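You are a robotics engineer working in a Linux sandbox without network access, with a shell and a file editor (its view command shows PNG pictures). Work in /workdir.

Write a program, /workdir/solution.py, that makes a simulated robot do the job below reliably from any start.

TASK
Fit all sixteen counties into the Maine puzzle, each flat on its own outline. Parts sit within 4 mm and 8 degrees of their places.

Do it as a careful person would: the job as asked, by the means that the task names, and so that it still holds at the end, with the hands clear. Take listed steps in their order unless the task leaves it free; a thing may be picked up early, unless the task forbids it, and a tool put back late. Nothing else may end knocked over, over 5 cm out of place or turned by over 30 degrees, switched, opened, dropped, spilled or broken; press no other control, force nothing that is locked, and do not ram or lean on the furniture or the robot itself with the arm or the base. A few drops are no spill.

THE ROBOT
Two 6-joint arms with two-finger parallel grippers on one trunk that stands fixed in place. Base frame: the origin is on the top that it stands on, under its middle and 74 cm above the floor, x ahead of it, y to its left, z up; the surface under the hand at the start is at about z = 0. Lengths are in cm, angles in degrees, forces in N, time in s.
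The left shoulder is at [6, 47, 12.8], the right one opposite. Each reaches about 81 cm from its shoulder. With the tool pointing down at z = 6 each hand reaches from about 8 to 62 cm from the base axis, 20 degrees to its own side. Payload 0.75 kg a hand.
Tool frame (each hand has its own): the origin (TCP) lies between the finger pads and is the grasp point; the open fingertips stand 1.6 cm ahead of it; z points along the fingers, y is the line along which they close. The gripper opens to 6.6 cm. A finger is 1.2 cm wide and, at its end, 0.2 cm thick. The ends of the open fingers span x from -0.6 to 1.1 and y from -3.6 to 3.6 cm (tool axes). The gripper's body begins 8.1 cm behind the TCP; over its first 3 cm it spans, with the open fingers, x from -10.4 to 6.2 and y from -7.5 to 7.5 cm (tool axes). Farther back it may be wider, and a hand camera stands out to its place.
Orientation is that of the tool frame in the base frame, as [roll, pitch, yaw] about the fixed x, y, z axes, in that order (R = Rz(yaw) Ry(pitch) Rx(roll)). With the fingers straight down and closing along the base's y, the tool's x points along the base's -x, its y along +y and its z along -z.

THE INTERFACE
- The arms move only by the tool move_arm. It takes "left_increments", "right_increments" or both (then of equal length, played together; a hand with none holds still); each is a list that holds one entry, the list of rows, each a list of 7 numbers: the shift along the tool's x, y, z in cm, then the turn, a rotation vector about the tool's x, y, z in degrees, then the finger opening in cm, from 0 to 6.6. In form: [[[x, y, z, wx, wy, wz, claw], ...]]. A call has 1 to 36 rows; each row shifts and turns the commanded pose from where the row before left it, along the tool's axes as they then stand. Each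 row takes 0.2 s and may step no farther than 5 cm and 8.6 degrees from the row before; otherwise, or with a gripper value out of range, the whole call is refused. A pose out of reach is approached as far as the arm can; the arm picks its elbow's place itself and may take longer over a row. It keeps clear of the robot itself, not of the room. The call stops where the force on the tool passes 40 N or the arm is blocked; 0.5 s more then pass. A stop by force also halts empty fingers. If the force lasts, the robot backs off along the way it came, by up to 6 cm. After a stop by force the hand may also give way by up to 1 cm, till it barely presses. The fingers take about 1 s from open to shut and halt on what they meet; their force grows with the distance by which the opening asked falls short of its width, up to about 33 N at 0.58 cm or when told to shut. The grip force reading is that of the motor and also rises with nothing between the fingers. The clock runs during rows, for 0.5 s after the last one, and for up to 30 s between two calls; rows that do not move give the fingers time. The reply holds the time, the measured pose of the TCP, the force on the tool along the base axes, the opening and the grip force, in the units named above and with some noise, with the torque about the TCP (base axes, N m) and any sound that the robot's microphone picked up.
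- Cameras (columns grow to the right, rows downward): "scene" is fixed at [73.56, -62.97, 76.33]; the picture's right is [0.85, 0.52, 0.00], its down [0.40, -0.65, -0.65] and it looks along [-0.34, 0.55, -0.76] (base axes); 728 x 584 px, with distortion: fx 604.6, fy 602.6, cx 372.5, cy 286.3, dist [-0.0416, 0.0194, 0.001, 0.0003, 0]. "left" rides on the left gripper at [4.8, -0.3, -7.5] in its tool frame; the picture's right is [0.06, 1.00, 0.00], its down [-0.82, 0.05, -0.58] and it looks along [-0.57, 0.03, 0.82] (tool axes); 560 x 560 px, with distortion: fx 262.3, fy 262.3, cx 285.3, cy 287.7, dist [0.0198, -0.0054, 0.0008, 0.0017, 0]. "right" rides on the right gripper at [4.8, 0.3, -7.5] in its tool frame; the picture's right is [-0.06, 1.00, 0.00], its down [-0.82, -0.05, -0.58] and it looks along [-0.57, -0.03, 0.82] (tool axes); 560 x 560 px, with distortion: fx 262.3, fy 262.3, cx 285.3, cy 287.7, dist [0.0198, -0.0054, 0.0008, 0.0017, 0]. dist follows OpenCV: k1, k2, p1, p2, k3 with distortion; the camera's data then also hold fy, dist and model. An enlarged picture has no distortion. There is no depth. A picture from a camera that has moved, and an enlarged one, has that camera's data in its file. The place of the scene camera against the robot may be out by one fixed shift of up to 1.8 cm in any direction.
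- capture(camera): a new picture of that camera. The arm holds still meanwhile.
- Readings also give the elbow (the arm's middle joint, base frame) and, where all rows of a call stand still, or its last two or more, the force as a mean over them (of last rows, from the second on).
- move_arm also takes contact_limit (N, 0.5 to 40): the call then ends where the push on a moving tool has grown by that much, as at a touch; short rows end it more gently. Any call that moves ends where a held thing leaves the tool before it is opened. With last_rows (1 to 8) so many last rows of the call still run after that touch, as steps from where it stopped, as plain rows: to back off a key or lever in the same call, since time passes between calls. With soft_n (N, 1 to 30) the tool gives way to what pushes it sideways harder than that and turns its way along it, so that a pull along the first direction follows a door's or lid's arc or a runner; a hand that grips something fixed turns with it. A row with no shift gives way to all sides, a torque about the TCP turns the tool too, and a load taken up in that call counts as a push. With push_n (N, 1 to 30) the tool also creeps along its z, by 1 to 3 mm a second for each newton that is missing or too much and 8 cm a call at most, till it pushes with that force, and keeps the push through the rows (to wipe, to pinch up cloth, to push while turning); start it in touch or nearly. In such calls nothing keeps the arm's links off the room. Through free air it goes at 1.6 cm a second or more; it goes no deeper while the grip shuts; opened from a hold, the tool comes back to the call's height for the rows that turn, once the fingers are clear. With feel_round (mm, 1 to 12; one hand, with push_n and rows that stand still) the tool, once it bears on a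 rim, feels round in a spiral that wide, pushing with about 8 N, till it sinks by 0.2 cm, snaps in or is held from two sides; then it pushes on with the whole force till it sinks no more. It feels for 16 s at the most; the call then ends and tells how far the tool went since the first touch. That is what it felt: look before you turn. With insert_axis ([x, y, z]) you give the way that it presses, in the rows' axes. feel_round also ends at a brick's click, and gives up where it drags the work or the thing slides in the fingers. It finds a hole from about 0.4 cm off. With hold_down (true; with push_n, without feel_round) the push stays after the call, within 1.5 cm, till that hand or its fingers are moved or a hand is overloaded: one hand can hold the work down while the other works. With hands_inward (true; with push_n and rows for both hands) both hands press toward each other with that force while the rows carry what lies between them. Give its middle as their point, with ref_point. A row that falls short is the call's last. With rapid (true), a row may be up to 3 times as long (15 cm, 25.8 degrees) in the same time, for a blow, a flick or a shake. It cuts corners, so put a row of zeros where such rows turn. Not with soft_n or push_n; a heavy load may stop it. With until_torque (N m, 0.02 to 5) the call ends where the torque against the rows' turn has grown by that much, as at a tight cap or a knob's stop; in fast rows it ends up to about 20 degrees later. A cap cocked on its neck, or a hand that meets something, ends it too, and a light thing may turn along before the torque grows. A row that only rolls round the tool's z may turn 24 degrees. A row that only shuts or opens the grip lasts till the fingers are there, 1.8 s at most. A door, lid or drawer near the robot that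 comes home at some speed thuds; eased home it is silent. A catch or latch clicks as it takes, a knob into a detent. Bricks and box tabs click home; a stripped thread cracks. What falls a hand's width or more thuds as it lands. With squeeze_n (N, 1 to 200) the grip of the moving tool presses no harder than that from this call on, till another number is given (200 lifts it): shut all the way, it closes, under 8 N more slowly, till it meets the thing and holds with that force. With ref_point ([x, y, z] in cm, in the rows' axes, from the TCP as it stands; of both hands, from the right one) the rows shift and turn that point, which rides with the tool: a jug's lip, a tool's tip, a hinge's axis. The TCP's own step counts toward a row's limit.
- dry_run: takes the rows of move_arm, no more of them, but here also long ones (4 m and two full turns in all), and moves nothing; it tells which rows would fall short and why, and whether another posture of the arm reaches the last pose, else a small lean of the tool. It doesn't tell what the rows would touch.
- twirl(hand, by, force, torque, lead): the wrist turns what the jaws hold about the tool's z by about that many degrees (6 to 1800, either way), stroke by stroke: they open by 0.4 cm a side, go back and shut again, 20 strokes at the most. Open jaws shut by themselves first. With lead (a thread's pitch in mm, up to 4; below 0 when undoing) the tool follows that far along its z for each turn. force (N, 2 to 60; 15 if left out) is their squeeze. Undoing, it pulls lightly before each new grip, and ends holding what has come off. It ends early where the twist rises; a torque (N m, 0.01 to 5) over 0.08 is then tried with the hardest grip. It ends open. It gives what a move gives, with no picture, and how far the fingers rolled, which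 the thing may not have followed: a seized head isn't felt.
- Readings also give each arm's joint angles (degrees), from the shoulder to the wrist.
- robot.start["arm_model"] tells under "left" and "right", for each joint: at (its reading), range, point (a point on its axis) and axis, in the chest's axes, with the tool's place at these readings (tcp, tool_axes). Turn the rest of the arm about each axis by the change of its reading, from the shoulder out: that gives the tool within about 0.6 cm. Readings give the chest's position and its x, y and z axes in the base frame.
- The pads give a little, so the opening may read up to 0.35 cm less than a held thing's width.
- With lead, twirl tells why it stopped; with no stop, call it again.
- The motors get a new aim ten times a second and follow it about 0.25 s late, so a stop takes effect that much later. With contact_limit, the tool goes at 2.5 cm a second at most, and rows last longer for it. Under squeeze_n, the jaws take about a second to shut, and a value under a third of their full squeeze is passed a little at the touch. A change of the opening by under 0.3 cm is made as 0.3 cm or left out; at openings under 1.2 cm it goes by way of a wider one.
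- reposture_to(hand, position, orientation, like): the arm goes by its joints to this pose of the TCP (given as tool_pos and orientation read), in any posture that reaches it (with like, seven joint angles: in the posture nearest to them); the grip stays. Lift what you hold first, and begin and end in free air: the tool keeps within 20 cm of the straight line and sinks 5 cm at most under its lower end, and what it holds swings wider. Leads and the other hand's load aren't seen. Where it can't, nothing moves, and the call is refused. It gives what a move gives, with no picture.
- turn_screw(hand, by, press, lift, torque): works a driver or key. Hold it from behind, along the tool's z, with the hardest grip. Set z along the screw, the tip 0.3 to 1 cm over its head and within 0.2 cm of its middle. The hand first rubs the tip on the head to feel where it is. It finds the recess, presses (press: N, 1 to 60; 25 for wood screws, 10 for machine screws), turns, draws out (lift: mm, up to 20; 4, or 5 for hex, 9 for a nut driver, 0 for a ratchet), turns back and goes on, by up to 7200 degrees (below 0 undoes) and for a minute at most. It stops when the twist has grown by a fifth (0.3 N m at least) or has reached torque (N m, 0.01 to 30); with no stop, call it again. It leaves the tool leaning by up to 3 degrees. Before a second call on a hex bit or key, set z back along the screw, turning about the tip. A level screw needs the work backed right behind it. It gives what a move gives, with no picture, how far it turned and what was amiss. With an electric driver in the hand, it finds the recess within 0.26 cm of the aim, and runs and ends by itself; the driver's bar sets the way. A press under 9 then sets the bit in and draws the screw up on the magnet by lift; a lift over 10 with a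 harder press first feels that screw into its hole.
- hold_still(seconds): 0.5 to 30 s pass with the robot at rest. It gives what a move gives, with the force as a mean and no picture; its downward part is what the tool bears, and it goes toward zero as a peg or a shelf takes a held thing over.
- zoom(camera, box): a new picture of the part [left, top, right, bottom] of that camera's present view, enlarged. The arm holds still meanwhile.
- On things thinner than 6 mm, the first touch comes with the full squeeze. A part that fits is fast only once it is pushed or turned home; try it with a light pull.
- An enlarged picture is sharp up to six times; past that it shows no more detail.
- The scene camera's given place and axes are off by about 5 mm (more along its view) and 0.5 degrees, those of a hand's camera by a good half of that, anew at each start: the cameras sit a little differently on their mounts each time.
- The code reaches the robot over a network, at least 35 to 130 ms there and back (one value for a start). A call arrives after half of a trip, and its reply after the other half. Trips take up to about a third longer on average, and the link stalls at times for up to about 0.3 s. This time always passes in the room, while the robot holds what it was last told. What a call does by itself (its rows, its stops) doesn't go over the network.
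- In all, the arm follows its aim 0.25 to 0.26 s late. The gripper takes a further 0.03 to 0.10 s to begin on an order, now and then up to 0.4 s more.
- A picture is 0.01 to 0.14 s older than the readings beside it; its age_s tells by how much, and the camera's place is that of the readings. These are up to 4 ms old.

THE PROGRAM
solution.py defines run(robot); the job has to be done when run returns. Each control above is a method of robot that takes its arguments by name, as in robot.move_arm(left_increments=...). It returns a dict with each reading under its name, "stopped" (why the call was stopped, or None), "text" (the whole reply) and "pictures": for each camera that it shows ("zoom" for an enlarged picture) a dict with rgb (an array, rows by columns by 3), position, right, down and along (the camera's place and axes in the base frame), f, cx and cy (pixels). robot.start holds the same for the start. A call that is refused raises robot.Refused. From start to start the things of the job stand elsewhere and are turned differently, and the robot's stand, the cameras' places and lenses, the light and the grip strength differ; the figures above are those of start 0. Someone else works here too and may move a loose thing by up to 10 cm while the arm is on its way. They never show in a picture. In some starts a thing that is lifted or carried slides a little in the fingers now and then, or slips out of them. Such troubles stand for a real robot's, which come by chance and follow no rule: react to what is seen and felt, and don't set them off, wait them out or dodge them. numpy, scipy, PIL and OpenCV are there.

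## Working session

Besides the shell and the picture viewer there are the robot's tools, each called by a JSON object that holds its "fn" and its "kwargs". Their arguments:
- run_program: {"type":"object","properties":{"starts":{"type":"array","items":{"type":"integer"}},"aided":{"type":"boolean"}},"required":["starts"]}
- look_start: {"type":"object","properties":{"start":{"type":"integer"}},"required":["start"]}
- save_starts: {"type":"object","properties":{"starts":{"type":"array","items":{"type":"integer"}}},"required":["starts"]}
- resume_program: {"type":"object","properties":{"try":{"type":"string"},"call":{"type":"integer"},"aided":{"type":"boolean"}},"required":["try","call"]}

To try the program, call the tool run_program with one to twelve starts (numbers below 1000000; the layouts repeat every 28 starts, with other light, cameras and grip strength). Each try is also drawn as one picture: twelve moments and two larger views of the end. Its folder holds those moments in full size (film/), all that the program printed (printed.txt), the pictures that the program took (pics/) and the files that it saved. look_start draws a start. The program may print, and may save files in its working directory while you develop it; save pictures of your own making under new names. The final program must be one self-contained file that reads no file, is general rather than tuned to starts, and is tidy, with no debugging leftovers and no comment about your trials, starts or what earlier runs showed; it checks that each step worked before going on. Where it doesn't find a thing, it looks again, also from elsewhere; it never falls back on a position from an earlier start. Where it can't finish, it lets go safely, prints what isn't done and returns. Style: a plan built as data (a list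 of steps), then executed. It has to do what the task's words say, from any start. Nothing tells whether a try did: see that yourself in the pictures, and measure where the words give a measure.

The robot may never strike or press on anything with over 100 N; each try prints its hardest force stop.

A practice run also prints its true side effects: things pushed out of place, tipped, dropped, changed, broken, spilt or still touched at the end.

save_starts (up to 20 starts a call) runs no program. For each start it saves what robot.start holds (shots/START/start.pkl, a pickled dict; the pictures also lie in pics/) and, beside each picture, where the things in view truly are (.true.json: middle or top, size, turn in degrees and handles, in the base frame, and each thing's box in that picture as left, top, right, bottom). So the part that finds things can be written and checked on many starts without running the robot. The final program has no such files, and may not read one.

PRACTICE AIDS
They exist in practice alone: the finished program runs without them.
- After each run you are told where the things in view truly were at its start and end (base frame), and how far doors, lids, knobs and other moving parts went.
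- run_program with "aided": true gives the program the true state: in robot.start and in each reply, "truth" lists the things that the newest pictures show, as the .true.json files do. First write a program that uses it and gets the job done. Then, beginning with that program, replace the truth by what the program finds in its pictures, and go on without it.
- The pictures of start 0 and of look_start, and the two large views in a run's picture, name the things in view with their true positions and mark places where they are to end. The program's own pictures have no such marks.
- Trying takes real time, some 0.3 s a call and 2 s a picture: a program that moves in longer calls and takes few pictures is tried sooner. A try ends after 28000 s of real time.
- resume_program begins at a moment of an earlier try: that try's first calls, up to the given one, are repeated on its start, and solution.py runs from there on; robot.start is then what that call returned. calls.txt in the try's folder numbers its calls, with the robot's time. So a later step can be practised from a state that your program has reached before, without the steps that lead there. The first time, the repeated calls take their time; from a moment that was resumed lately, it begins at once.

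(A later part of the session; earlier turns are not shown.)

```bash
cd /workdir && cat src/p5_place* && cat src/p6_job*
```

```text
# ------------------------------------------------------------------------------------------ the work area

PARKED = np.array([62.0, -35.0, 125.0, 0.0, 75.0, 0.0])
# Where a hand looks at the frame from: place (x toward its own side), lean, roll, heading of the lean.
FRAME_VIEWS = [((2, 10, 15), 15, 0, 0), ((6, 6, 10), 20, 80, 25), ((-4, 9, 9), 25, 160, 0), ((2, -3, 9), 35, 150, -20),
               ((8, 0, 8), 5, -80, 0), ((3, 4, 8), 30, -155, 35), ((-1, 12, 7), 5, -30, 0), ((20, 6, 16), 15, 20, 0)]
MAT_VIEW = ((30, 8, 16), 5, 0, 0)
LOOKOUTS = np.array([(25, 0, 80, 0, 85, 0), (48, 10, 68, 0, 85, 0), (0, 5, 75, 0, 85, 0), (55, -25, 105, 0, 100, 90)])
TABLE = np.array([-60.0, -25.0]), np.array([60.0, 46.0])
WHOLE_FRAME = at_height(1.15 * FRAME, FRAME_TOP)
# The share of its edges that a piece has to show.
SURE, DOUBTFUL = 0.74, 0.55


class Workplace:
    """What lies where, and the ways of finding that out."""

    def __init__(self, robot):
        self.scene = Camera(robot, "scene")
        self.arms = {hand: Arm(robot, hand) for hand in ("right", "left")}
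        self.pieces = {name: Piece(name) for name in LEANINGS}
        self.frame = np.eye(4)

    def others(self, piece=None):
        return [other for other in self.pieces.values() if other is not piece and other.pose is not None]

    def near(self, piece, T, margin):
        return [other for other in self.others(piece)
                if np.linalg.norm(other.pose[:2, 3] - T[:2, 3]) < piece.radius + other.radius + margin]

    def loads(self):
        return [arm.load for arm in self.arms.values() if arm.load]

    def in_frame(self, piece):
        return inverse(self.frame) @ piece.pose

    def height_over_floor(self, piece):
        """How far the highest point of the piece's underside lies over the floor of the frame."""
        return apply(piece.pose, at_height(piece.outline, 0))[:, 2].max() - FLOOR

    def lies_in_recess(self, piece):
        return (piece.found and piece not in self.loads() and self.height_over_floor(piece) < 0.3
                and signed_distance(RIM, self.in_frame(piece)[:3, 3]) < 0)

    def is_seated(self, piece):
        error = step_between(piece.home, self.in_frame(piece))
        return self.lies_in_recess(piece) and np.linalg.norm(error[3:5]) < 0.3 and abs(error[2]) < 5

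    def ground(self, points):
        """The height on which a piece would lie at each point."""
        local = apply(inverse(self.frame), points)
        return np.select([signed_distance(RIM, local) < 0, signed_distance(FRAME, local) < 0,
                          signed_distance(MAT, points) < 0], [FLOOR, FRAME_TOP, MAT_TOP], 0.0)

    def make_way(self, arm=None):
        for other in self.arms.values():
            if other is not arm and np.abs(other.joints - PARKED).max() > 8:
                other.travel(PARKED)

    # Views.

    def look(self, camera, points=None):
        """A view less what the arms cover."""
        view = camera.look(points)
        return view.without([solid for arm in self.arms.values()
                             for solid in (arm.solids()[:2] if camera is arm.camera else arm.solids(0.2))])

    def view_of(self, piece, view, T):
        """The view less the knobs of the pieces near T and less what a hand holds, other than this piece."""
        knobs = [knob_solid(other.pose) for other in self.near(piece, T, 4) if other.found]
        return view.without(knobs).without_pieces([(load, load.pose) for load in self.loads() if load is not piece], 0.2)

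    def fit_piece(self, piece, views, spread, reaches):
        views = [self.view_of(piece, view, piece.pose) for view in views]
        return Fit(piece_edges(piece), views, piece.pose, spread, reaches)

    def refit_flat(self, piece, views):
        """Refines the pose of a piece that lies in the recess; tells whether it is seen there."""
        piece.pose = flat_pose(*piece.pose[:2, 3], FLOOR, yaw_of(piece.pose))
        fit = self.fit_piece(piece, views, (0.001, 0.001, 1.5, 0.12, 0.12, 0.001), (0.25,) + FINE)
        note('      flat', piece.name, fit.count, round(fit.share, 2), step_between(piece.pose, fit.pose)[2:5], step_between(self.frame @ piece.goal, fit.pose)[2:5]) if np.abs(step_between(piece.pose, fit.pose)[3:5]).max() > .04 or (fit.share < .65 and fit.in_view > 25) else 0  #D
        if fit.good(0.65, 25):
            piece.pose = fit.pose
        piece.last_share = fit.share  #D
        return fit.good(0.65, 25)

    # The frame.

    def move_frame(self, T):
        """Notes the frame's new pose; what lies in it goes along."""
        for piece in filter(self.lies_in_recess, self.others()):
            piece.pose = T @ self.in_frame(piece)
        self.frame = T

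    def fit_frame(self, view, guess, reaches):
        placed = [(piece, guess @ self.in_frame(piece) if self.lies_in_recess(piece) else piece.pose)
                  for piece in self.others() if piece.found]
        return Fit(frame_edges, [view.without_pieces(placed, 0.15)], guess, (0.001, 0.001, 3, 1, 1, 0.001), reaches)

    def track_frame(self):
        """Finds the frame again with the scene camera; tells whether it does."""
        fit = self.fit_frame(self.look(self.scene, apply(self.frame, WHOLE_FRAME)), self.frame, (0.6, 0.3, 0.15, 0.1))
        if not fit.good(0.6, 60):
            rough, _ = spot_frame(self.look(self.scene), self.frame[:2, 3] - 15, self.frame[:2, 3] + 15)
            view = self.look(self.scene, apply(rough, WHOLE_FRAME))
            fit = self.fit_frame(view, rough, (1.5, 0.8, 0.4, 0.2, 0.12, 0.1))
        note('track', fit.count, round(fit.share, 2), step_between(self.frame, fit.pose)[2:5])  #D
        if fit.good(0.6, 60):
            self.move_frame(fit.pose)
        return fit.good(0.6, 60)

    # The pieces.

    def identify(self, piece, camera, around, share=SURE, count=25):
        """Looks closely near that point; tells whether the piece is there: level, on other pieces or askew."""
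        level = pose(position=[*around[:2], self.ground(around)])
        view = self.view_of(piece, self.look(camera, piece.surroundings(2, level)), level)
        fit = recognise(view, piece, [level])
        note('identify', piece.name, camera.name, fit and (fit.count, round(fit.share, 2), brief(fit.pose)), pic=(view, [(piece, fit.pose)] if fit else []))  #D
        if fit and not fit.good(0.9, count):
            planes = [lifted(level, height) for height in (THICKNESS, 1.6, KNOB_TOP) if camera is not self.scene]
            planes += [stepped(level, [*np.degrees(0.7 / piece.radius) * rot("z", heading)[:, 0], 0, 0, 0.35])
                       for heading in range(0, 360, 45)]
            askew = recognise(view, piece, planes)
            note('   askew', askew and (askew.count, round(askew.share, 2), brief(askew.pose)))  #D
            if askew and askew.good(max(0.85, fit.share + 0.08), count):
                fit = askew
        seen = fit is not None and fit.good(share, count)
        if seen:
            piece.pose, piece.found = fit.pose, True
        return seen

    def search(self, camera, pieces, share=SURE):
        """Seeks the pieces in all that the camera shows, the large ones first; returns those not found."""
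        view = self.look(camera)
        for piece in sorted(pieces, key=lambda piece: -piece.area):
            known = [(other, other.pose) for other in self.others() if other.found and other.colour == piece.colour]
            count = 0.4 * len(sample_outline(piece.outline, EDGE_PITCH, 0.1)[0])
            for guess in spot_piece(view.without_pieces(known, 0.1), piece, *TABLE, MAT_TOP, 0.2, 3):
                if self.identify(piece, camera, guess[:3, 3], share, count):
                    break
        return [piece for piece in pieces if not piece.found]

    def find(self, pieces):
        """Seeks the pieces with the scene camera, then from above with the hands' cameras; tells if all are found.

        At last a doubtful match will do, since the hand looks again before it takes hold.
        """
        self.make_way()
        self.track_frame()
        missing = self.search(self.scene, pieces)
        for lookout, arm in itertools.product(LOOKOUTS, self.arms.values()):
            if missing:
                self.make_way(arm)
                arm.order = WIDE_OPEN
                arm.travel(np.float64(lookout))
                missing = self.search(arm.camera, missing)
        if missing:
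            self.make_way()
            missing = self.search(self.scene, missing, DOUBTFUL)
        return not missing

    def resight(self, arm, piece, spread, reaches):
        """Refines the piece's pose with the hand's camera; tells whether it is seen there."""
        view = self.look(arm.camera, piece.surroundings(1))
        fit = self.fit_piece(piece, [view], spread, reaches)
        note('resight', piece.name, fit.count, round(fit.share, 2), step_between(piece.pose, fit.pose), pic=(view, [(piece, fit.pose)]))  #D
        if fit.good(0.55, 20):
            piece.pose = fit.pose
        return fit.good(0.55, 20)

    def inspect(self, arm, piece):
        """Measures a piece over the puzzle and those beside it, with the scene camera and the hand's camera."""
        wide = self.look(self.scene, piece.surroundings(4))
        fit = self.fit_frame(wide, self.frame, FINE)
        note('frame', fit.count, round(fit.share, 2), step_between(self.frame, fit.pose)[2:5])  #D
        if fit.good(0.7, 100):
            self.move_frame(fit.pose)
        elif fit.in_view > 30 and fit.share < 0.5:
            self.track_frame()
        beside = list(filter(self.lies_in_recess, self.near(piece, piece.pose, 4)))
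        for other in beside:
            self.refit_flat(other, [wide])

        close = self.look(arm.camera)
        doubt = 0.12 + 0.06 * max(0, 36 - arm.joints[2])
        fit = locate_camera([close.without_pieces([(piece, piece.pose)], 0.25)], self.frame, [0.2] * 3 + [doubt] * 3,
                            (2 * doubt + 0.1, doubt + 0.12) + FINE, puzzle_edges(beside, self.frame))
        note('camera', fit.count, round(fit.share, 2), step_between(close.pose, fit.pose), 'elbow', round(arm.joints[2]))  #D
        if fit.good(0.55, 25):
            if arm.load:
                piece.pose = fit.pose @ inverse(close.pose) @ piece.pose
            close.pose = fit.pose

        for views, reaches in itertools.product(([close, wide], [close]), ((0.3,), (0.9, 0.6, 0.3))):
            fit = self.fit_piece(piece, views, (2, 2, 3, 0.2, 0.2, 0.2), reaches + FINE)
            note('piece', len(views), fit.count, round(fit.share, 2), 'vs goal', step_between(self.frame @ piece.goal, fit.pose), 'change', step_between(piece.pose, fit.pose), pic=(close, [(piece, fit.pose)]))  #D
            if fit.good(0.6, 20):
                break
        else:
            note(pic=(wide, [(piece, fit.pose)]))  #D
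            raise Setback(f"{piece.name} is not where it should be")
        note(pic=(wide, [(piece, fit.pose)]))  #D
        piece.pose = fit.pose
        if arm.load:
            arm.held = inverse(arm.tool) @ piece.pose

    # Grasps and free places.

    def obstacles(self, piece):
        """Balls for the knobs and corners of the other pieces, the frame's edge, the arms' feet and the trunk."""
        balls = [[*point, 0] for point in apply(self.frame, at_height(sample_outline(FRAME, 1.0, 0)[0], FRAME_TOP))]
        for other in self.others(piece):
            balls += [[*apply(other.pose, z * UP), 0.6] for z in (1.3, 2.2)]
            balls += [[*corner, 0] for corner in apply(other.pose, at_height(other.outline, THICKNESS))]
        for arm in self.arms.values():
            balls += [[*(arm.root - depth * UP), 7.5] for depth in (0, 5, 10)]
        balls += [[*apply(arm.base, z * UP), 10.0] for z in range(0, 31, 5)]
        return np.array(balls)

    def costs(self, arm, piece, T, opening, grasps=GRASPS):
        balls = self.obstacles(piece)
        return np.array([grasp_cost(arm, T @ grasp, opening, balls, self.scene.pose[:3, 3]) for grasp in grasps])

    def free_places(self, piece, arms):
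        """Level poses for the piece, apart from the others, those first that are handy for these arms."""
        spots = grid_points((-42, -12), (43, 37), 3, 0).reshape(-1, 3)
        ahead = apply(inverse(arms[0].base), spots)[:, 0]
        spots = spots[(ahead > 24) & (spots[:, 1] > -MAT_HALF[1])]
        strain = sum((np.linalg.norm((spots - arm.root)[:, :2], axis=1) - 42) ** 2 for arm in arms)
        for spot in spots[np.argsort(strain)]:
            others = [other.footprint() for other in self.near(piece, pose(position=spot), 2)]
            for yaw in range(0, 360, 30):
                T = flat_pose(*spot[:2], self.ground(spot), yaw)
                outline = piece.footprint(T)
                levels = self.ground(at_height(sample_outline(grown(outline, 0.7), 1.0, 0)[0], 0))
                if np.all(levels == T[2, 3]) and all(
                        min(signed_distance(outline, other).min(), signed_distance(other, outline).min()) > 1.8
                        for other in others):
                    yield T

    def choose(self, piece):
        """An arm, a grasp and, if it cannot well take the piece straight home, a place to set it down on the way."""
        arms = list(self.arms.values())
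        picks = {arm: 0.4 * self.costs(arm, piece, piece.pose, TIGHT_OPENING + 0.4) for arm in arms}
        puts = {arm: self.costs(arm, piece, self.frame @ piece.goal, TIGHT_OPENING) for arm in arms}
        options = [((picks[arm] + puts[arm]).min(), arm, (picks[arm] + puts[arm]).argmin(), None) for arm in arms]
        first, second = (min(arms, key=lambda arm: costs[arm].min()) for costs in (picks, puts))
        detour = 2.5
        if min(option[0] for option in options) > picks[first].min() + puts[second].min() + detour:
            firsts, seconds = np.argsort(picks[first])[:30:3], np.argsort(puts[second])[:30:3]
            for T in itertools.islice(self.free_places(piece, (first, second)), 100):
                there, back = (costs[arm][best] + 0.4 * self.costs(arm, piece, T, PICK_OPENING, [GRASPS[k] for k in best])
                               for arm, costs, best in ((first, picks, firsts), (second, puts, seconds)))
                options.append((there.min() + back.min() + detour, first, firsts[there.argmin()], T))
        cost, arm, index, place = min(options, key=lambda option: option[0])
        note('=====', piece.name, arm.hand, 'lean', round(tilt_of(GRASPS[index] @ pose(POINTING_DOWN))), 'cost', round(cost, 1), place is not None and brief(place))  #D
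        if not np.isfinite(cost):
            piece.found = False
            raise Setback(f"no hand can take {piece.name} where it lies")
        return arm, GRASPS[index], place

    def way_in(self, piece, moved=None):
        """The way in between the others as they lie, or as they would with one of them moved to its goal."""
        return way_in(piece, [other.footprint(other.goal if other is moved else self.in_frame(other))
                              for other in self.others(piece) if other.found])


# ------------------------------------------------------------------------------------------------ the job

class Job(Workplace):
    """The steps of the plan. Each tells whether it worked, or raises a Setback."""

    # Setting up.

    def park(self):
        for arm in self.arms.values():
            arm.order = WIDE_OPEN
            arm.travel(PARKED) if arm.aim_known else arm.reposture(PARKED)
        return all(np.abs(arm.joints - PARKED).max() < 8 for arm in self.arms.values())

    def find_frame(self):
        """Finds the frame, takes it for the world's origin and places the scene camera against it."""
        view = self.look(self.scene)
        ahead = apply(self.arms["right"].base, (42, 0, 0))[:2]
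        frame, _ = spot_frame(view, ahead - 25, ahead + 25)
        self.scene.balance(view, frame)
        self.scene.pose = inverse(frame) @ self.scene.pose
        for arm in self.arms.values():
            arm.base = inverse(frame) @ arm.base
            arm.refresh()
        given = self.scene.pose
        view = self.look(self.scene, WHOLE_FRAME)
        self.scene.pose = locate_camera([view], self.frame, [2] * 6, (1.5, 0.8, 0.4, 0.2, 0.12, 0.1)).pose
        quarters = [self.look(self.scene, at_height(FRAME / 2 + corner / 2, FRAME_TOP)) for corner in FRAME]
        fit = locate_camera(quarters, self.frame, [2] * 6, (0.15, 0.1, 0.07))
        self.scene.pose = fit.pose if fit.good(0.7, 200) else given
        return fit.good(0.7, 200)

    def view_from(self, arm, place, lean, roll, aside):
        """What the hand's camera shows from that place over the frame, or None if the hand does not get there."""
        place = apply(self.frame, np.multiply(place, (-arm.side, 1, 1)))
        poses = (arm.leaning(place, lean + more, arm.side * roll, arm.side * aside) for more in range(0, 40, 5))
        q = next((q for q in map(arm.joints_for, poses) if q is not None), None)
        if q is None:
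            return None
        self.make_way(arm)
        arm.travel(q)
        return self.look(arm.camera)

    def balance(self, hand):
        """Takes the colour cast out of the hand's camera."""
        view = self.view_from(self.arms[hand], *MAT_VIEW)
        note('balance', hand, pic=(view, []))  #D
        return view is not None and self.arms[hand].camera.balance(view)

    def calibrate(self, hand):
        """Looks at the frame from several sides to learn where the hand truly is."""
        arm = self.arms[hand]
        note('gains', arm.camera.gains, self.scene.gains)  #D
        for viewpoint in FRAME_VIEWS:
            view = self.view_from(arm, *viewpoint)
            if view is None or not self.track_frame():
                continue
            reaches = (3, 2.2, 1.5, 1, 0.6, 0.35, 0.2, 0.12, 0.1)[0 if len(arm.sightings) < 3 else 2:]
            fit = locate_camera([view], self.frame, [4] * 3 + [2] * 3, reaches)
            note('calib', hand, fit.count, round(fit.share, 2), step_between(view.pose, fit.pose))  #D
            if fit.good(0.8, 150):
                arm.learn(fit)
        return len(arm.sightings) >= 5

    def survey(self):
        return self.find([piece for piece in self.pieces.values() if not piece.found])

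    # Handling.

    def pick(self, arm, piece, grasp):
        """Takes the piece by its knob."""
        self.make_way(arm)
        balls = self.obstacles(piece)
        arm.order = next((opening for opening in (PICK_OPENING, 2.6, 2.2)
                          if gripper_gap(piece.pose @ grasp, opening, balls) > 0.4), TIGHT_OPENING)
        arm.held, arm.aim_known, expected = inverse(grasp), False, piece.pose
        arm.travel(arm.joints_to_bring(piece.pose))
        piece.found = piece.seated = False
        if not self.identify(piece, arm.camera, piece.pose[:3, 3]):
            raise Setback(f"{piece.name} is gone")
        if np.abs(step_between(expected, piece.pose) / (15, 15, 20, 2, 2, 2)).max() > 1:
            raise Setback(f"{piece.name} lies otherwise than it did")
        arm.move(lifted(piece.pose, 1.8))
        arm.settle(lifted(piece.pose, 1.8), (3, 3, 4, 0.2, 0.2, 0.5), 4)
        if not self.resight(arm, piece, (3, 3, 5, 0.4, 0.4, 0.3), (0.4, 0.25) + FINE):
            raise Setback(f"{piece.name} is not seen between the fingers")
        arm.move(piece.pose, 0.6)
        arm.settle(piece.pose, (2, 2, 4, 0.15, 0.12, 0.17), 5)
        note('at grasp', arm.error(piece.pose))  #D
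        arm.grip(0.0)
        note('width', arm.width)  #D
        if not EMPTY_WIDTH < arm.width < 1.5:
            raise Setback(f"the fingers missed the knob of {piece.name}")
        arm.load, arm.held, arm.taken_at = piece, inverse(arm.tool) @ piece.pose, arm.joints
        arm.held[1, 3] = inverse(grasp)[1, 3]
        piece.pose = arm.tool @ arm.held

    def carry(self, arm, target):
        """Takes the load to above the target and measures how it sits in the hand there."""
        arm.travel(arm.joints_to_bring(target))
        if any(self.resight(arm, arm.load, (3, 3, 5, 0.2, 0.2, 0.2), reaches + FINE)
               for reaches in ((0.5, 0.3), (1.2, 0.8, 0.5, 0.3))):
            arm.held = inverse(arm.tool) @ arm.load.pose

    def release(self, arm):
        """Opens the fingers a little and rises clear of the knobs."""
        arm.load = None
        arm.grip(TIGHT_OPENING)
        arm.rise()

    def set_down(self, arm, place):
        self.carry(arm, place)
        arm.move(lifted(place, 0.6))
        arm.settle(lifted(place, 0.6), (2, 2, 5, 0.3, 0.3, 0.3), 3)
        arm.move(place, 0.4, free=False)
        self.release(arm)

    def free_hands(self):
        """Puts back what a hand still holds where it was taken from."""
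        for arm in self.arms.values():
            if arm.load:
                arm.travel(arm.taken_at)
                with contextlib.suppress(Setback):
                    arm.drive([arm.taken_at], 0.5, free=False)
            if arm.order < TIGHT_OPENING:
                self.release(arm)
        return True

    def lower(self, arm, piece):
        """Sinks the piece into the recess where it has most room."""
        self.carry(arm, self.frame @ self.way_in(piece)[0])
        if not self.track_frame():
            raise Setback("the frame is not seen")
        tilt = np.degrees(0.12 / piece.radius)
        for _ in range(3):
            above = self.frame @ lifted(self.way_in(piece)[0], 1.15)
            arm.move(above)
            arm.settle(above, (tilt, tilt, 1.0, 0.15, 0.15, 0.25), 4)
            self.inspect(arm, piece)
            entry, space = self.way_in(piece)
            note('way in', entry[:2, 3] - piece.goal[:2, 3], round(space, 2))  #D
            slack = np.clip(0.4 * space, 0.04, 0.1)
            tolerance = (tilt, tilt, np.degrees(0.7 * slack / piece.radius), slack, slack, 0.15)
            arm.settle(self.frame @ lifted(entry, 0.95), tolerance, 10)
            note('hover', arm.error(self.frame @ lifted(entry, 0.95)))  #D
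            for _ in range(3):
                sunk = self.frame @ lifted(entry, HOVER)
                for _ in range(4):
                    arm.nudge(sunk, tolerance, free=False)
                    note('lowered', arm.error(sunk))  #D
                    if arm.error(sunk)[5] > -0.15:
                        break
                self.inspect(arm, piece)
                if self.height_over_floor(piece) < 0.45:
                    return
        raise Setback(f"{piece.name} does not go in")

    def slide(self, arm, piece):
        """Slides the piece to its goal, just over the floor; loose neighbours give way to it."""
        tilt = np.degrees(0.12 / piece.radius)
        tolerance = np.array([tilt, tilt, np.degrees(0.05 / piece.radius), 0.04, 0.04, 0.1])
        for _ in range(2):
            target = self.frame @ lifted(piece.goal, HOVER)
            if np.all(np.abs(arm.error(target)[2:]) < 1.6 * tolerance[2:]):
                break
            arm.settle(target, tolerance, 6, level=False)
            self.inspect(arm, piece)

    def place(self, piece):
        """Brings the piece to its goal, by way of a free place if need be; tells whether it lies there."""
        if not piece.found and not self.find([piece]):
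            return False
        for _ in range(3):
            arm, grasp, stopover = self.choose(piece)
            error = step_between(piece.goal, self.in_frame(piece))
            nearly_there = self.lies_in_recess(piece) and np.linalg.norm(error[3:5]) < 0.55 and abs(error[2]) < 6
            self.pick(arm, piece, grasp)
            if stopover is not None:
                self.set_down(arm, stopover)
                continue
            if nearly_there:
                self.inspect(arm, piece)
            else:
                self.lower(arm, piece)
            self.slide(arm, piece)
            self.release(arm)
            self.inspect(arm, piece)
            piece.seated = self.is_seated(piece)
            break
        return piece.seated

    def make_room(self, piece):
        """Sets right the neighbours that narrow the piece's place most."""
        for _ in range(2):
            space = self.way_in(piece)[1]
            if space > 0.06:
                return
            gains = {other: self.way_in(piece, other)[1] - space
                     for other in self.near(piece, self.frame @ piece.home, 0.5)}
            note('room', round(space, 3), {other.name: round(gain, 3) for other, gain in gains.items() if gain > .003})  #D
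            other = max(gains, key=gains.get, default=None)
            if other is None or gains[other] < 0.012:
                return
            self.place(other)

    def fit(self, name):
        piece = self.pieces[name]
        if not piece.seated:
            self.make_room(piece)
            self.place(piece)
        return piece.seated

    def review(self):
        """Looks the whole puzzle over, and marks the pieces that are not in their places after all."""
        self.make_way()
        self.track_frame()
        for piece in self.pieces.values():
            if piece.seated:
                seen = self.refit_flat(piece, [self.look(self.scene, piece.surroundings(1))])
                piece.seated = seen and self.is_seated(piece)
                note('review', piece.name, round(piece.last_share, 2), seen, piece.seated, step_between(piece.home, self.in_frame(piece))[2:5])  #D
        if all(map(self.lies_in_recess, self.pieces.values())):
            for piece in self.pieces.values():
                piece.goal = piece.home
        return True


FITTING = [("fit", name) for name in LEANINGS]
PLAN = [("park",), ("find_frame",),
        ("balance", "right"), ("calibrate", "right"), ("balance", "left"), ("calibrate", "left"), ("survey",),
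        *FITTING, ("review",), *FITTING, ("review",), *FITTING, ("park",)]
ESSENTIAL = {"find_frame", "calibrate"}
TRIES = 4


def carry_out(robot, job, step, arguments):
    """Tries a step until it works, each time with empty hands; tells whether it did."""
    for _ in range(TRIES):
        try:
            if job.free_hands() and getattr(job, step)(*arguments):
                return True
        except (Setback, robot.Refused) as trouble:
            print(f"{' '.join([step, *arguments])}: {trouble}")
            note('SETBACK', step, *arguments, trouble)  #D
    return False


def run(robot):
    job = Job(robot)
    start_log(robot, job)  #D
    for step, *arguments in PLAN:
        done = carry_out(robot, job, step, arguments)
        note('STEP', step, *arguments, done, round(robot.clock))  #D
        if not done and step in ESSENTIAL:
            print(f"Stopped: the step {step} does not work.")
            break
    left_out = [piece.name for piece in job.pieces.values() if not piece.seated]
    print("Not in place: " + ", ".join(left_out) if left_out else "All sixteen counties are in place.")
```

```bash
cd /workdir && cat src/p1_model.py | cut -c1-200 && cat ed.py build.py lib.py dev_solution.py && cat t41.py
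```

```text
"""Fits the sixteen counties into the Maine puzzle.

Poses are 4x4 matrices. The world's origin lies on the table under the middle of the frame as it is first seen,
x points to the map's east, y to its north, z up. Lengths are in cm, angles in degrees.
"""
import contextlib
import copy
import functools
import itertools

import cv2
import numpy as np
from scipy.ndimage import gaussian_filter1d
from scipy.optimize import least_squares
from scipy.spatial import ConvexHull
from scipy.spatial.transform import Rotation

# ---------------------------------------------------------------------------------------------- geometry

UP = np.array([0.0, 0.0, 1.0])


def rot(axis, degrees):
    c, s = np.cos(np.radians(degrees)), np.sin(np.radians(degrees))
    return np.array({"x": [[1, 0, 0], [0, c, -s], [0, s, c]],
                     "y": [[c, 0, s], [0, 1, 0], [-s, 0, c]],
                     "z": [[c, -s, 0], [s, c, 0], [0, 0, 1]]}[axis], float)


def from_rotvec(vector):
    return cv2.Rodrigues(np.radians(np.asarray(vector, float)))[0]


def to_rotvec(matrix):
    return Rotation.from_matrix(matrix[:3, :3]).as_rotvec(degrees=True)


def pose(rotation=np.eye(3), position=(0, 0, 0)):
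    result = np.eye(4)
    result[:3, :3], result[:3, 3] = rotation, position
    return result


def flat_pose(x, y, z, yaw):
    return pose(rot("z", yaw), (x, y, z))


def inverse(T):
    return pose(T[:3, :3].T, -T[:3, :3].T @ T[:3, 3])


def apply(T, points):
    return np.asarray(points, float) @ T[:3, :3].T + T[:3, 3]


def shifted(T, shift):
    return pose(T[:3, :3], T[:3, 3] + shift)


def lifted(T, height):
    return shifted(T, height * UP)


def stepped(T, step):
    """T turned by step[:3] and shifted by step[3:], both in its own axes."""
    return T @ pose(from_rotvec(step[:3]), step[3:])


def step_between(A, B):
    change = inverse(A) @ B
    return np.r_[to_rotvec(change), change[:3, 3]]


def yaw_of(T):
    return np.degrees(np.arctan2(T[1, 0] - T[0, 1], T[0, 0] + T[1, 1]))


def tilt_of(T):
    return np.degrees(np.arccos(np.clip(T[2, 2], -1, 1)))


def wrapped(angle):
    return (angle + 180) % 360 - 180


def unit(vectors):
    return vectors / (np.linalg.norm(vectors, axis=-1, keepdims=True) + 1e-12)


def at_height(points, z):
    return np.c_[points, np.full(len(points), z, float)]


def box(x, y, z):
    return np.array(list(itertools.product(x, y, z)), float)


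def outward_normals(polygon):
    along = unit(np.roll(polygon, -1, 0) - polygon)
    return np.c_[along[:, 1], -along[:, 0]]


def grown(polygon, margin):
    after = outward_normals(polygon)
    before = np.roll(after, 1, 0)
    return polygon + margin * (after + before) / (1 + (after * before).sum(1))[:, None]


def area_and_centroid(polygon):
    following = np.roll(polygon, -1, 0)
    cross = polygon[:, 0] * following[:, 1] - polygon[:, 1] * following[:, 0]
    return cross.sum() / 2, ((polygon + following) * cross[:, None]).sum(0) / (3 * cross.sum())


def counterclockwise(polygon):
    return polygon if area_and_centroid(polygon)[0] > 0 else polygon[::-1]


def signed_distance(polygon, points):
    """Distance of each point from the polygon's outline, negative inside."""
    side = np.roll(polygon, -1, 0) - polygon
    offset = points[..., None, :2] - polygon
    share = np.clip((offset * side).sum(-1) / (side ** 2).sum(-1), 0, 1)
    distance = np.linalg.norm(offset - share[..., None] * side, axis=-1).min(-1)
    straddles = (offset[..., 1] < 0) != (offset[..., 1] < side[:, 1])
    to_the_left = offset[..., 0] < offset[..., 1] * side[:, 0] / (side[:, 1] + 1e-12)
    return np.where((straddles & to_the_left).sum(-1) % 2 == 1, -distance, distance)


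def sample_segments(starts, ends, spacing, margin):
    """Points along the segments, and the direction of the segment at each."""
    points, directions = [], []
    for start, end in zip(starts, ends):
        length = np.linalg.norm(end - start)
        count = max(1, int(round((length - 2 * margin) / spacing)))
        places = margin + (np.arange(count) + 0.5) / count * (length - 2 * margin)
        points.append(start + places[:, None] * unit(end - start))
        directions.append(np.tile(unit(end - start), (count, 1)))
    return np.vstack(points), np.vstack(directions)


def sample_outline(polygon, spacing, margin):
    return sample_segments(polygon, np.roll(polygon, -1, 0), spacing, margin)


# -------------------------------------------------------------------------------------------- the puzzle

MAT_TOP, FLOOR, FRAME_TOP = 0.6, 1.35, 1.9
MAT_HALF = np.array([44.0, 16.75])
THICKNESS, KNOB_TOP, KNOB_RADIUS = 0.72, 2.6, 0.55

# Corners of the map: the first 31 run round the state, the others lie where counties meet.
CORNERS = 0.095 * np.array([
    [-13, -4, -3, 5, 39, 65, 66, 84, 83, 98, 111, 85, 61, 39, 21, 17, 20, -1, -26, -51, -71, -91, -108, -108,
     -111, -95, -87, -76, -69, -57, -54, -39, 7, 7, 30, 31, 55, 61, 45, 35, 17, -13, -16, 11, 5, -31, -39, -19,
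     -53, -61, -73, -89, -78, -57, -49, -28, -21, -6, -81, -55, -91, 57],
    [161, 159, 147, 140, 153, 132, 33, 25, 3, -4, -27, -49, -61, -73, -57, -69, -95, -107, -119, -123, -135,
     -161, -135, -104, 4, 5, 25, 37, 61, 89, 105, 93, 93, 79, 79, 19, 25, 5, -1, -29, -39, -33, -11, -3, 35,
     -13, 39, -39, -39, -1, 4, -35, -53, -53, -85, -85, -67, -71, -85, -97, -109, -21]]).T
COUNTIES = {
    "Aroostook": ("pink", [30, 0, 1, 2, 3, 4, 5, 6, 36, 35, 34, 33, 32, 31, 29]),
    "Piscataquis": ("teal", [31, 32, 33, 44, 43, 42, 45, 46]),
    "Somerset": ("red", [29, 31, 46, 45, 42, 41, 47, 48, 49, 50, 26, 27, 28]),
    "Penobscot": ("yellow", [33, 34, 35, 36, 37, 38, 39, 40, 41, 42, 43, 44]),
    "Washington": ("orange", [36, 6, 7, 8, 9, 10, 11, 12, 61, 38, 37]),
    "Hancock": ("green", [38, 61, 12, 13, 14, 40, 39]),
    "Waldo": ("pink", [41, 40, 14, 15, 57, 56, 47]),
    "Knox": ("purple", [57, 15, 16, 17]),
    "Lincoln": ("orange", [56, 57, 17, 18, 55]),
    "Sagadahoc": ("green", [54, 55, 18, 19, 59]),
    "Kennebec": ("yellow", [48, 47, 56, 55, 54, 53]),
    "Androscoggin": ("orange", [52, 53, 54, 59, 58]),
    "Cumberland": ("pink", [58, 59, 19, 20, 60]),
    "York": ("yellow", [23, 60, 20, 21, 22]),
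    "Oxford": ("green", [24, 25, 51, 52, 58, 60, 23]),
    "Franklin": ("purple", [25, 26, 50, 49, 48, 53, 52, 51]),
}
RIM = grown(counterclockwise(CORNERS[:31]), 0.06)
FRAME = np.array([[-12.5, -16.5], [12.5, -16.5], [12.5, 16.5], [-12.5, 16.5]])
MAT = FRAME / FRAME[2] * MAT_HALF
BORDERS = np.array(sorted({tuple(sorted(pair)) for _, ring in COUNTIES.values()
                           for pair in zip(ring, ring[1:] + ring[:1]) if max(pair) > 30}))
# The order of fitting, and the shift from its outline at which each county leaves most room for those to come.
LEANINGS = {
    "York": (0.0, -0.12), "Oxford": (-0.07, -0.02), "Cumberland": (-0.11, -0.07), "Aroostook": (0.0, 0.07),
    "Washington": (0.04, -0.06), "Hancock": (0.03, 0.06), "Penobscot": (0.05, 0.0), "Piscataquis": (0.05, 0.13),
    "Somerset": (0.09, 0.15), "Waldo": (0.09, 0.05), "Knox": (0.06, 0.1), "Lincoln": (0.13, 0.0),
    "Sagadahoc": (-0.09, -0.09), "Androscoggin": (-0.1, -0.14), "Kennebec": (0.14, -0.02), "Franklin": (0.0, 0.0),
}


class Setback(Exception):
    """Something did not go as meant, and the step has to start again."""


class Piece:
    """A county. Its own origin lies on its underside, below the knob.

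    home and goal are given in the frame's coordinates. pose is where it was last known to be, and found tells
    whether it is still believed to be there.
    """

    def __init__(self, name):
        self.name = name
        self.colour, ring = COUNTIES[name]
        outline = grown(counterclockwise(CORNERS[ring]), -0.045)
        self.area, knob = area_and_centroid(outline)
        self.outline = outline - knob
        self.radius = np.linalg.norm(self.outline, axis=1).max()
        self.home = flat_pose(*knob, FLOOR, 0)
        self.goal = shifted(self.home, [*LEANINGS[name], 0])
        self.pose, self.found, self.seated = None, False, False

    def surroundings(self, margin, T=None):
        return (self.pose if T is None else T)[:3, 3] + (self.radius + margin) * box((-1, 1), (-1, 1), [0])

    def footprint(self, T=None):
        return apply(self.pose if T is None else T, at_height(self.outline, 0))[:, :2]
def sub(path, old, new, count=1):
    path='/workdir/src/'+[f for f in __import__('os').listdir('/workdir/src') if f.startswith(path)][0]
    s=open(path).read()
    assert s.count(old)>=1, (path, old)
    open(path,'w').write(s.replace(old,new,count))
import glob,re,subprocess
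text=''.join(open(f).read() for f in sorted(glob.glob('/workdir/src/p[0-9]_*.py')))
text=''.join(l for l in text.splitlines(True) if not l.rstrip().endswith('#D'))
open('/workdir/solution.py','w').write(text)
compile(text,'solution.py','exec')
print(len(text.splitlines()),'lines; longest',max(map(len,text.splitlines())),'; note' , 'note(' in text)
import pickle,json,time,glob,os
for _f in sorted(glob.glob('/workdir/src/p[0-9]_*.py')): exec(compile(open(_f).read(),_f,'exec'))
np.set_printoptions(suppress=True,precision=3,linewidth=220)
def picpose(p):
    R=np.array([p['right'],p['down'],p['along']]).T; u,_,v=np.linalg.svd(R); return pose(u@v,p['position'])
def truth_frame(T):
    f=T['puzzle frame']; return flat_pose(*f['centre'][:2],0,f['yaw'])
def truth_piece(T,p):
    t=T[p.name.lower()+' piece']; mid=(p.outline.max(0)+p.outline.min(0))/2
    R=rot('z',t['yaw']); return inverse(truth_frame(T))@pose(R,np.array(t['centre'][:2]+[t['foot_top_z'][0]])-R@np.r_[mid,0])
def draw_piece(im,v,p,T,col=(255,255,255),k=1):
    for z in (0,THICKNESS):
        cv2.polylines(im,[np.int32(16*(k*(v.project(apply(T,at_height(p.outline,z)))+.5)-.5))],True,col,1,cv2.LINE_AA,4)
    cv2.polylines(im,[cv2.convexHull(np.int32(16*(k*(v.project(knob_solid(T,0))+.5)-.5)))],True,col,1,cv2.LINE_AA,4)
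def bgr(v): return np.ascontiguousarray(np.uint8(np.clip(v.image,0,255))[...,::-1])
def sheet(ims,n,path='/workdir/view/a.png',w=400):
    ims=[cv2.resize(i,(w,w*ims[0].shape[0]//ims[0].shape[1]),interpolation=cv2.INTER_AREA) for i in ims]; ims+=[ims[0]*0]*(-len(ims)%n)
    cv2.imwrite(path,np.vstack([np.hstack(ims[i:i+n]) for i in range(0,len(ims),n)]))
_LOG={'f':None,'r':None,'n':0}
def brief(T): return np.r_[T[:3,3],yaw_of(T),tilt_of(T)].round(2)
def note(*a,pic=None):
    if _LOG['f'] is None: return
    tag=''
    if pic:
        v,items=pic; _LOG['n']+=1; tag=f" <{_LOG['n']}>"; im=bgr(v); im[v.hidden>0]=im[v.hidden>0]*.6+[0,0,60]
        for p,T in items: draw_piece(im,v,p,T)
        os.makedirs('dbg',exist_ok=True); job=_LOG.get('job'); w=copy.copy(v); w.image=cv2.imencode('.png',np.uint8(np.clip(v.image*.8,0,255)))[1]; w.hidden=cv2.imencode('.png',v.hidden)[1]
        pickle.dump((w.__dict__,[(p.name,T) for p,T in items],job.frame,{n:p.pose for n,p in job.pieces.items()},a[:1]),open(f"dbg/{_LOG['n']:03d}.pkl",'wb')); cv2.imwrite(f"dbg/{_LOG['n']:03d}.jpg",im)
    if a or tag: print(f"[{_LOG['r'].n}]",*[np.array2string(x,precision=2,max_line_width=200,separator=' ').replace('  ',' ') if isinstance(x,np.ndarray) else x for x in a],tag,file=_LOG['f'],flush=True)
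def start_log(r,job): _LOG.update(f=open('log.txt','w'),r=r,n=0,job=job)
def load_dbg(run,k):
    d,items,frame,poses,a=pickle.load(open(f'/workdir/runs/{run}/dbg/{k:03d}.pkl','rb')); v=View.__new__(View); v.__dict__.update(d)
    v.image=np.float32(cv2.imdecode(v.image,-1))/.8; v.hidden=cv2.imdecode(v.hidden,-1)
    job=Job.__new__(Job); job.frame=frame; job.pieces={n:Piece(n) for n in COUNTIES}
    for n,T in poses.items(): job.pieces[n].pose=T
    return v,[(job.pieces[n],T) for n,T in items],job,a
def draw_matches(v,edges,T,reach=.08,k=2):
    im=cv2.resize(bgr(v),None,fx=k,fy=k,interpolation=cv2.INTER_CUBIC); im[cv2.resize(v.hidden,None,fx=k,fy=k,interpolation=0)>0]//=2
    for (pts,px,nr,n),col in zip(edges(v,T,reach),((255,0,0),(0,0,255))):
        for a,b in zip(v.project(apply(T,pts)),px):
            cv2.circle(im,tuple(np.int32((k*(b+.5)-.5)*16)),24,col,-1,cv2.LINE_AA,4); cv2.circle(im,tuple(np.int32((k*(a+.5)-.5)*16)),10,(255,255,255),-1,cv2.LINE_AA,4)
    return im
import sys,pickle; sys.path.insert(0,'/workdir')
import numpy as np, lib
from rec import Rec
def run(robot):
    r=Rec(robot,lib.note); D=[]; drive=lib.Arm.drive
    def logged(s,path,stride=3.5,free=True):
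        before=(r.n,s.hand,s.joints.copy(),s.aim.copy(),s.bias.copy(),np.array(path),stride,free,bool(s.load))
        drive(s,path,stride,free); D.append(before+(s.aim.copy(),s.joints.copy(),s.bias.copy(),s.usual_bias.copy()))
    lib.Arm.drive=logged
    try: lib.run(r)
    finally:
        pickle.dump((D,{h:(a.sightings,a.errors,a.base,a.mount) for h,a in lib._LOG['job'].arms.items()}),open('drives.pkl','wb'))
        lib.Arm.drive=drive
# tables for order search: per layout, piece, arm, grasp: base cost, gaps to each other piece, seen count
from t35 import *
def covered(eye,points,solids):
    out=np.zeros(len(points),bool)
    for faces in solids:
        slope=(points-eye)@faces[:,:3].T; t=-(faces[:,:3]@eye+faces[:,3])/(slope+1e-12)
        out|=np.where(slope<0,t,0).max(1)<np.where(slope>0,t,1).min(1)
    return out
def faces(s): return np.unique(ConvexHull(s).equations.round(4),axis=0)
pad=box((-1,1),(-1,1),(-1,1))
SOL=[faces((s[:,None]+.12*pad).reshape(-1,3)) for s in finger_solids(.95)+BODY_SOLIDS]
KN=faces(knob_solid(np.eye(4),.12))
def seen(piece,grasp,eye_tool,n=99):
    P=at_height(sample_outline(piece.outline,EDGE_PITCH,.1)[0],THICKNESS)
    return (~covered(eye_tool,apply(inverse(grasp),P),SOL[:n])&~covered(apply(grasp,eye_tool),P,[KN])).sum()
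if __name__=='__main__':
    T={}
    for n,F,job in sorted(jobs(),key=lambda j:-j[1][0,3])[:28:2]:
        for p in job.pieces.values(): p.pose=None
        base=job.obstacles(None)
        for p in job.pieces.values():
            rows=[]
            B={o.name:np.array([[*apply(o.goal,z*UP),.6] for z in (1.3,2.2)]+[[*c,0] for c in apply(o.goal,at_height(o.outline,THICKNESS))]) for o in job.pieces.values() if o is not p and np.linalg.norm(o.goal[:2,3]-p.goal[:2,3])<12}
            for ai,a in enumerate(job.arms.values()):
                for gi,g in enumerate(GRASPS):
                    tool=p.goal@g; c=grasp_cost(a,tool,TIGHT_OPENING,base,job.scene.pose[:3,3])
                    if c>12: continue
                    c-=.3*(unit(job.scene.pose[:3,3]-tool[:3,3])@-tool[:3,2]>.8)
                    rows.append([ai,gi,c,seen(p,g,a.mount[:3,3],2),seen(p,g,apply(inverse(tool),job.scene.pose[:3,3]))]+[gripper_gap(tool,TIGHT_OPENING,B[m]) if m in B else 9 for m in COUNTIES])
            T[n,p.name]=np.array(rows).reshape(-1,21)
        print(n,F[:2,3].round(1),flush=True)
    pickle.dump(T,open('/tmp/order_tables.pkl','wb'))
```

```bash
cd /workdir && cat chk.py digest.py show2.py t24.py t35.py rec.py; ls; ls tries 2>/dev/null | tail -30
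```

```text
# usage: chk.py "fx fy | x y yaw ..." in the truth list's order
from lib import *
import sys
ORD='Aroostook Somerset Piscataquis Penobscot Washington Oxford Franklin Hancock Kennebec Waldo Cumberland York Androscoggin Lincoln Sagadahoc'.split()
def rel(n):
    p=Piece(n); m=p.home[:2,3]+(p.outline.max(0)+p.outline.min(0))/2; return np.array([-m[1],m[0]])
if len(sys.argv)==1: print(' '.join(f'{n[:4]}({rel(n)[0]:.1f},{rel(n)[1]:.1f})' for n in ORD))
for a in sys.argv[1:]:
    v=np.array(a.split(),float).reshape(-1,2); print(' '.join(f'{n[:4]}{np.linalg.norm(x-v[0]-rel(n))*10:.1f}' for n,x in zip(ORD,v[1:])))
import sys,re,glob
for pat in sys.argv[1:]:
  for d in sorted(glob.glob(f'runs/{pat}*')):
    try: L=open(f'{d}/log.txt').read().splitlines()
    except OSError: continue
    out=[]; n=0; last=0
    for l in L:
        if '=====' in l: n+=1
        if 'STOP' in l or 'SETBACK' in l or 'BIAS' in l or '] room' in l: out.append('\n    '+l[:170]+'\n  ')
        m=re.match(r'\[(\d+)\] STEP (\w+) (?:(\w+) )?(True|False) (\d+)',l)
        if m and (int(m[1])>last or m[4]=='False'):
            out.append(f"{m[3][:4] if m[2]=='fit' else m[2][:4]}{'' if m[4]=='True' else ':FAIL'}{'x%d'%n if n>1 else ''}+{int(m[1])-last}"); n=0; last=int(m[1])
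    print(d[5:],' '.join(out),'total',last)
import sys,cv2,numpy as np,glob
n=int(sys.argv[1]); w=int(sys.argv[2]); ims=[]
for spec in sys.argv[3:]:
    run,i=spec.split(':'); 
    path=glob.glob(f'runs/{run.replace("s","_start")}/pics/{int(i[1:]):03d}_*.png')[0] if i[0]=='p' else f'runs/{run.replace("s","_start")}/dbg/{int(i):03d}.jpg'
    im=cv2.imread(path); h=im.shape[0]*w//im.shape[1]; im=cv2.resize(im,(w,h),interpolation=cv2.INTER_AREA); im=np.pad(im,((0,w-h),(0,0),(0,0))); cv2.putText(im,spec,(4,16),0,.5,(0,255,255),2); ims.append(im)
ims+=[ims[0]*0]*(-len(ims)%n)
cv2.imwrite('view/a.png',np.vstack([np.hstack(ims[i:i+n]) for i in range(0,len(ims),n)]))
# dataset of scene views with true piece poses
from lib import *
import sys
def undist(p):
    K=np.array([[p['f'],0,p['cx']],[0,p['fy'],p['cy']],[0,0,1]]); f=p['f']*.97; N=np.array([[f,0,p['cx']],[0,f,p['cy']],[0,0,1]])
    q=dict(p); q['rgb']=cv2.undistort(np.uint8(p['rgb']),K,np.array(p['dist']),None,N); q['f']=f; return q
class Mock:
    def __init__(s,n): s.start=pickle.load(open(f'shots/{n}/start.pkl','rb'))
    def zoom(s,camera,box): return {'pictures':{'zoom':undist(s.start['pictures'][camera])}}
def truth(n):
    T={}
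    for c in ('left','right','scene'): T.update({t['name']:t for t in json.load(open(f'shots/{n}/pics/000_{c}.true.json'))['things']})
    return T
if __name__=='__main__':
  D={}
  for n in sorted(map(int,os.listdir('shots')))[int(sys.argv[1])::2]:
    job=Job(Mock(n)); T=truth(n); F=truth_frame(T)
    G,sc=spot_frame(job.look(job.scene),np.array([17,-25]),np.array([67,25])); job.scene.pose=inverse(G)@job.scene.pose
    for a in job.arms.values(): a.base=inverse(F); a.refresh()
    job.scene.balance(job.look(job.scene)); v=job.look(job.scene)
    fit=locate_camera([v],np.eye(4),[2]*6,(1.5,.8,.4,.2,.12,.1)); job.scene.pose=fit.pose; v=job.look(job.scene)
    P={}
    for p in job.pieces.values():
        if p.name.lower()+' piece' not in T: continue
        X=truth_piece(T,p); P[p.name]=(X,v.shows(v.project(apply(X,at_height(p.outline,THICKNESS)))[None]).mean())
    v.image=np.uint8(Mock(n).zoom('scene',0)['pictures']['zoom']['rgb']); D[n]=(v.__dict__,job.scene.gains,P)
    print(n,round(fit.share,2),round(sc,2),np.abs(step_between(F,G)[2:5]).max().round(1),end=' | ',flush=True)
  pickle.dump(D,open(f'/tmp/scenes{sys.argv[1]}.pkl','wb'))
# put costs per piece over layouts, for a given order
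from t24 import *
def puts(job,name,before):
    p=job.pieces[name]
    for o in job.pieces.values(): o.pose=o.goal if o.name in before else None
    return [job.costs(a,p,p.goal,TIGHT_OPENING).min() for a in job.arms.values()]
def jobs():
    for n in range(28):
        job=Job(Mock(n)); F=truth_frame(truth(n)); job.scene.pose=inverse(F)@job.scene.pose
        for a in job.arms.values(): a.base=inverse(F); a.refresh()
        yield n,F,job
if __name__=='__main__':
    J=sorted(jobs(),key=lambda j:-j[1][0,3]); print([(n,*F[:2,3].round(1)) for n,F,_ in J[:9]]); J=J[:9]
    base='York Oxford Cumberland Aroostook Washington Hancock Penobscot Piscataquis Somerset'.split()
    for name,bef in [('York',None),('Cumberland','York Oxford'),('Waldo',''),('Waldo','Knox Lincoln'),('Knox','Waldo'),('Knox','Waldo Lincoln'),('Knox','Lincoln'),('Lincoln','Waldo Knox'),('Lincoln','Waldo'),('Lincoln','Waldo Sagadahoc'),('Sagadahoc','Waldo Knox Lincoln'),('Androscoggin','Waldo Knox Lincoln Sagadahoc'),('Kennebec','Waldo Knox Lincoln Sagadahoc Androscoggin')]:
        b=[] if bef is None else bef.split() if name=='Cumberland' else base+bef.split()
        print(f'{name:12s}{str(bef):45s}',' '.join('%4.1f/%4.1f'%tuple(puts(j,name,b)) for _,_,j in J),flush=True)
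"""Development recorder: logs replies."""
class Rec:
    def __init__(s, robot, note=print):
        s._r = robot; s.start = robot.start; s.Refused = robot.Refused; s.n = 0; s.clock = 0; s.last = None; s.note = note; s.replies = []
    def __getattr__(s, name):
        f = getattr(s._r, name)
        def call(**k):
            rep = f(**k); s.n += 1; s.last = rep
            if 'clock' in rep: s.clock = rep['clock']
            if rep.get('stopped'): s.note('STOP', name, rep['stopped'])
            return rep
        return call
G.npy
__pycache__
allv.pkl
ba.py
ba2.py
build.py
chk.py
cols.pkl
dev.py
dev_solution.py
digest.py
ed.py
kin1.py
kin2.py
kin3.py
kin_006_start12_left.pkl
kin_006_start12_right.pkl
kin_006_start4_left.pkl
kin_006_start4_right.pkl
lag1.py
lib.py
model0.py
model1.py
pics
plot.py
rec.py
rect.py
runs
shots
show.py
show2.py
snap.py
solution.py
src
src_v1
src_v2
src_v3
src_v4
start0
t1.py
t10.py
t11.py
t12.py
t13.py
t14.py
t15.py
t16.py
t17.py
t18.py
t19.py
t2.py
t20.py
t21.py
t22.py
t23.py
t24.py
t25.py
t26.py
t27.py
t28.py
t29.py
t3.py
t30.py
t31.py
t32.py
t33.py
t34.py
t35.py
t36.py
t37.py
t38.py
t39.py
t4.py
t40.py
t41.py
t42.py
t43.py
t44.py
t45.py
t46.py
t47.py
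t48.py
t49.py
t5.py
t6.py
t7.py
t8.py
t9.py
tips.py
view
views.pkl
views2.pkl
views3.pkl
```

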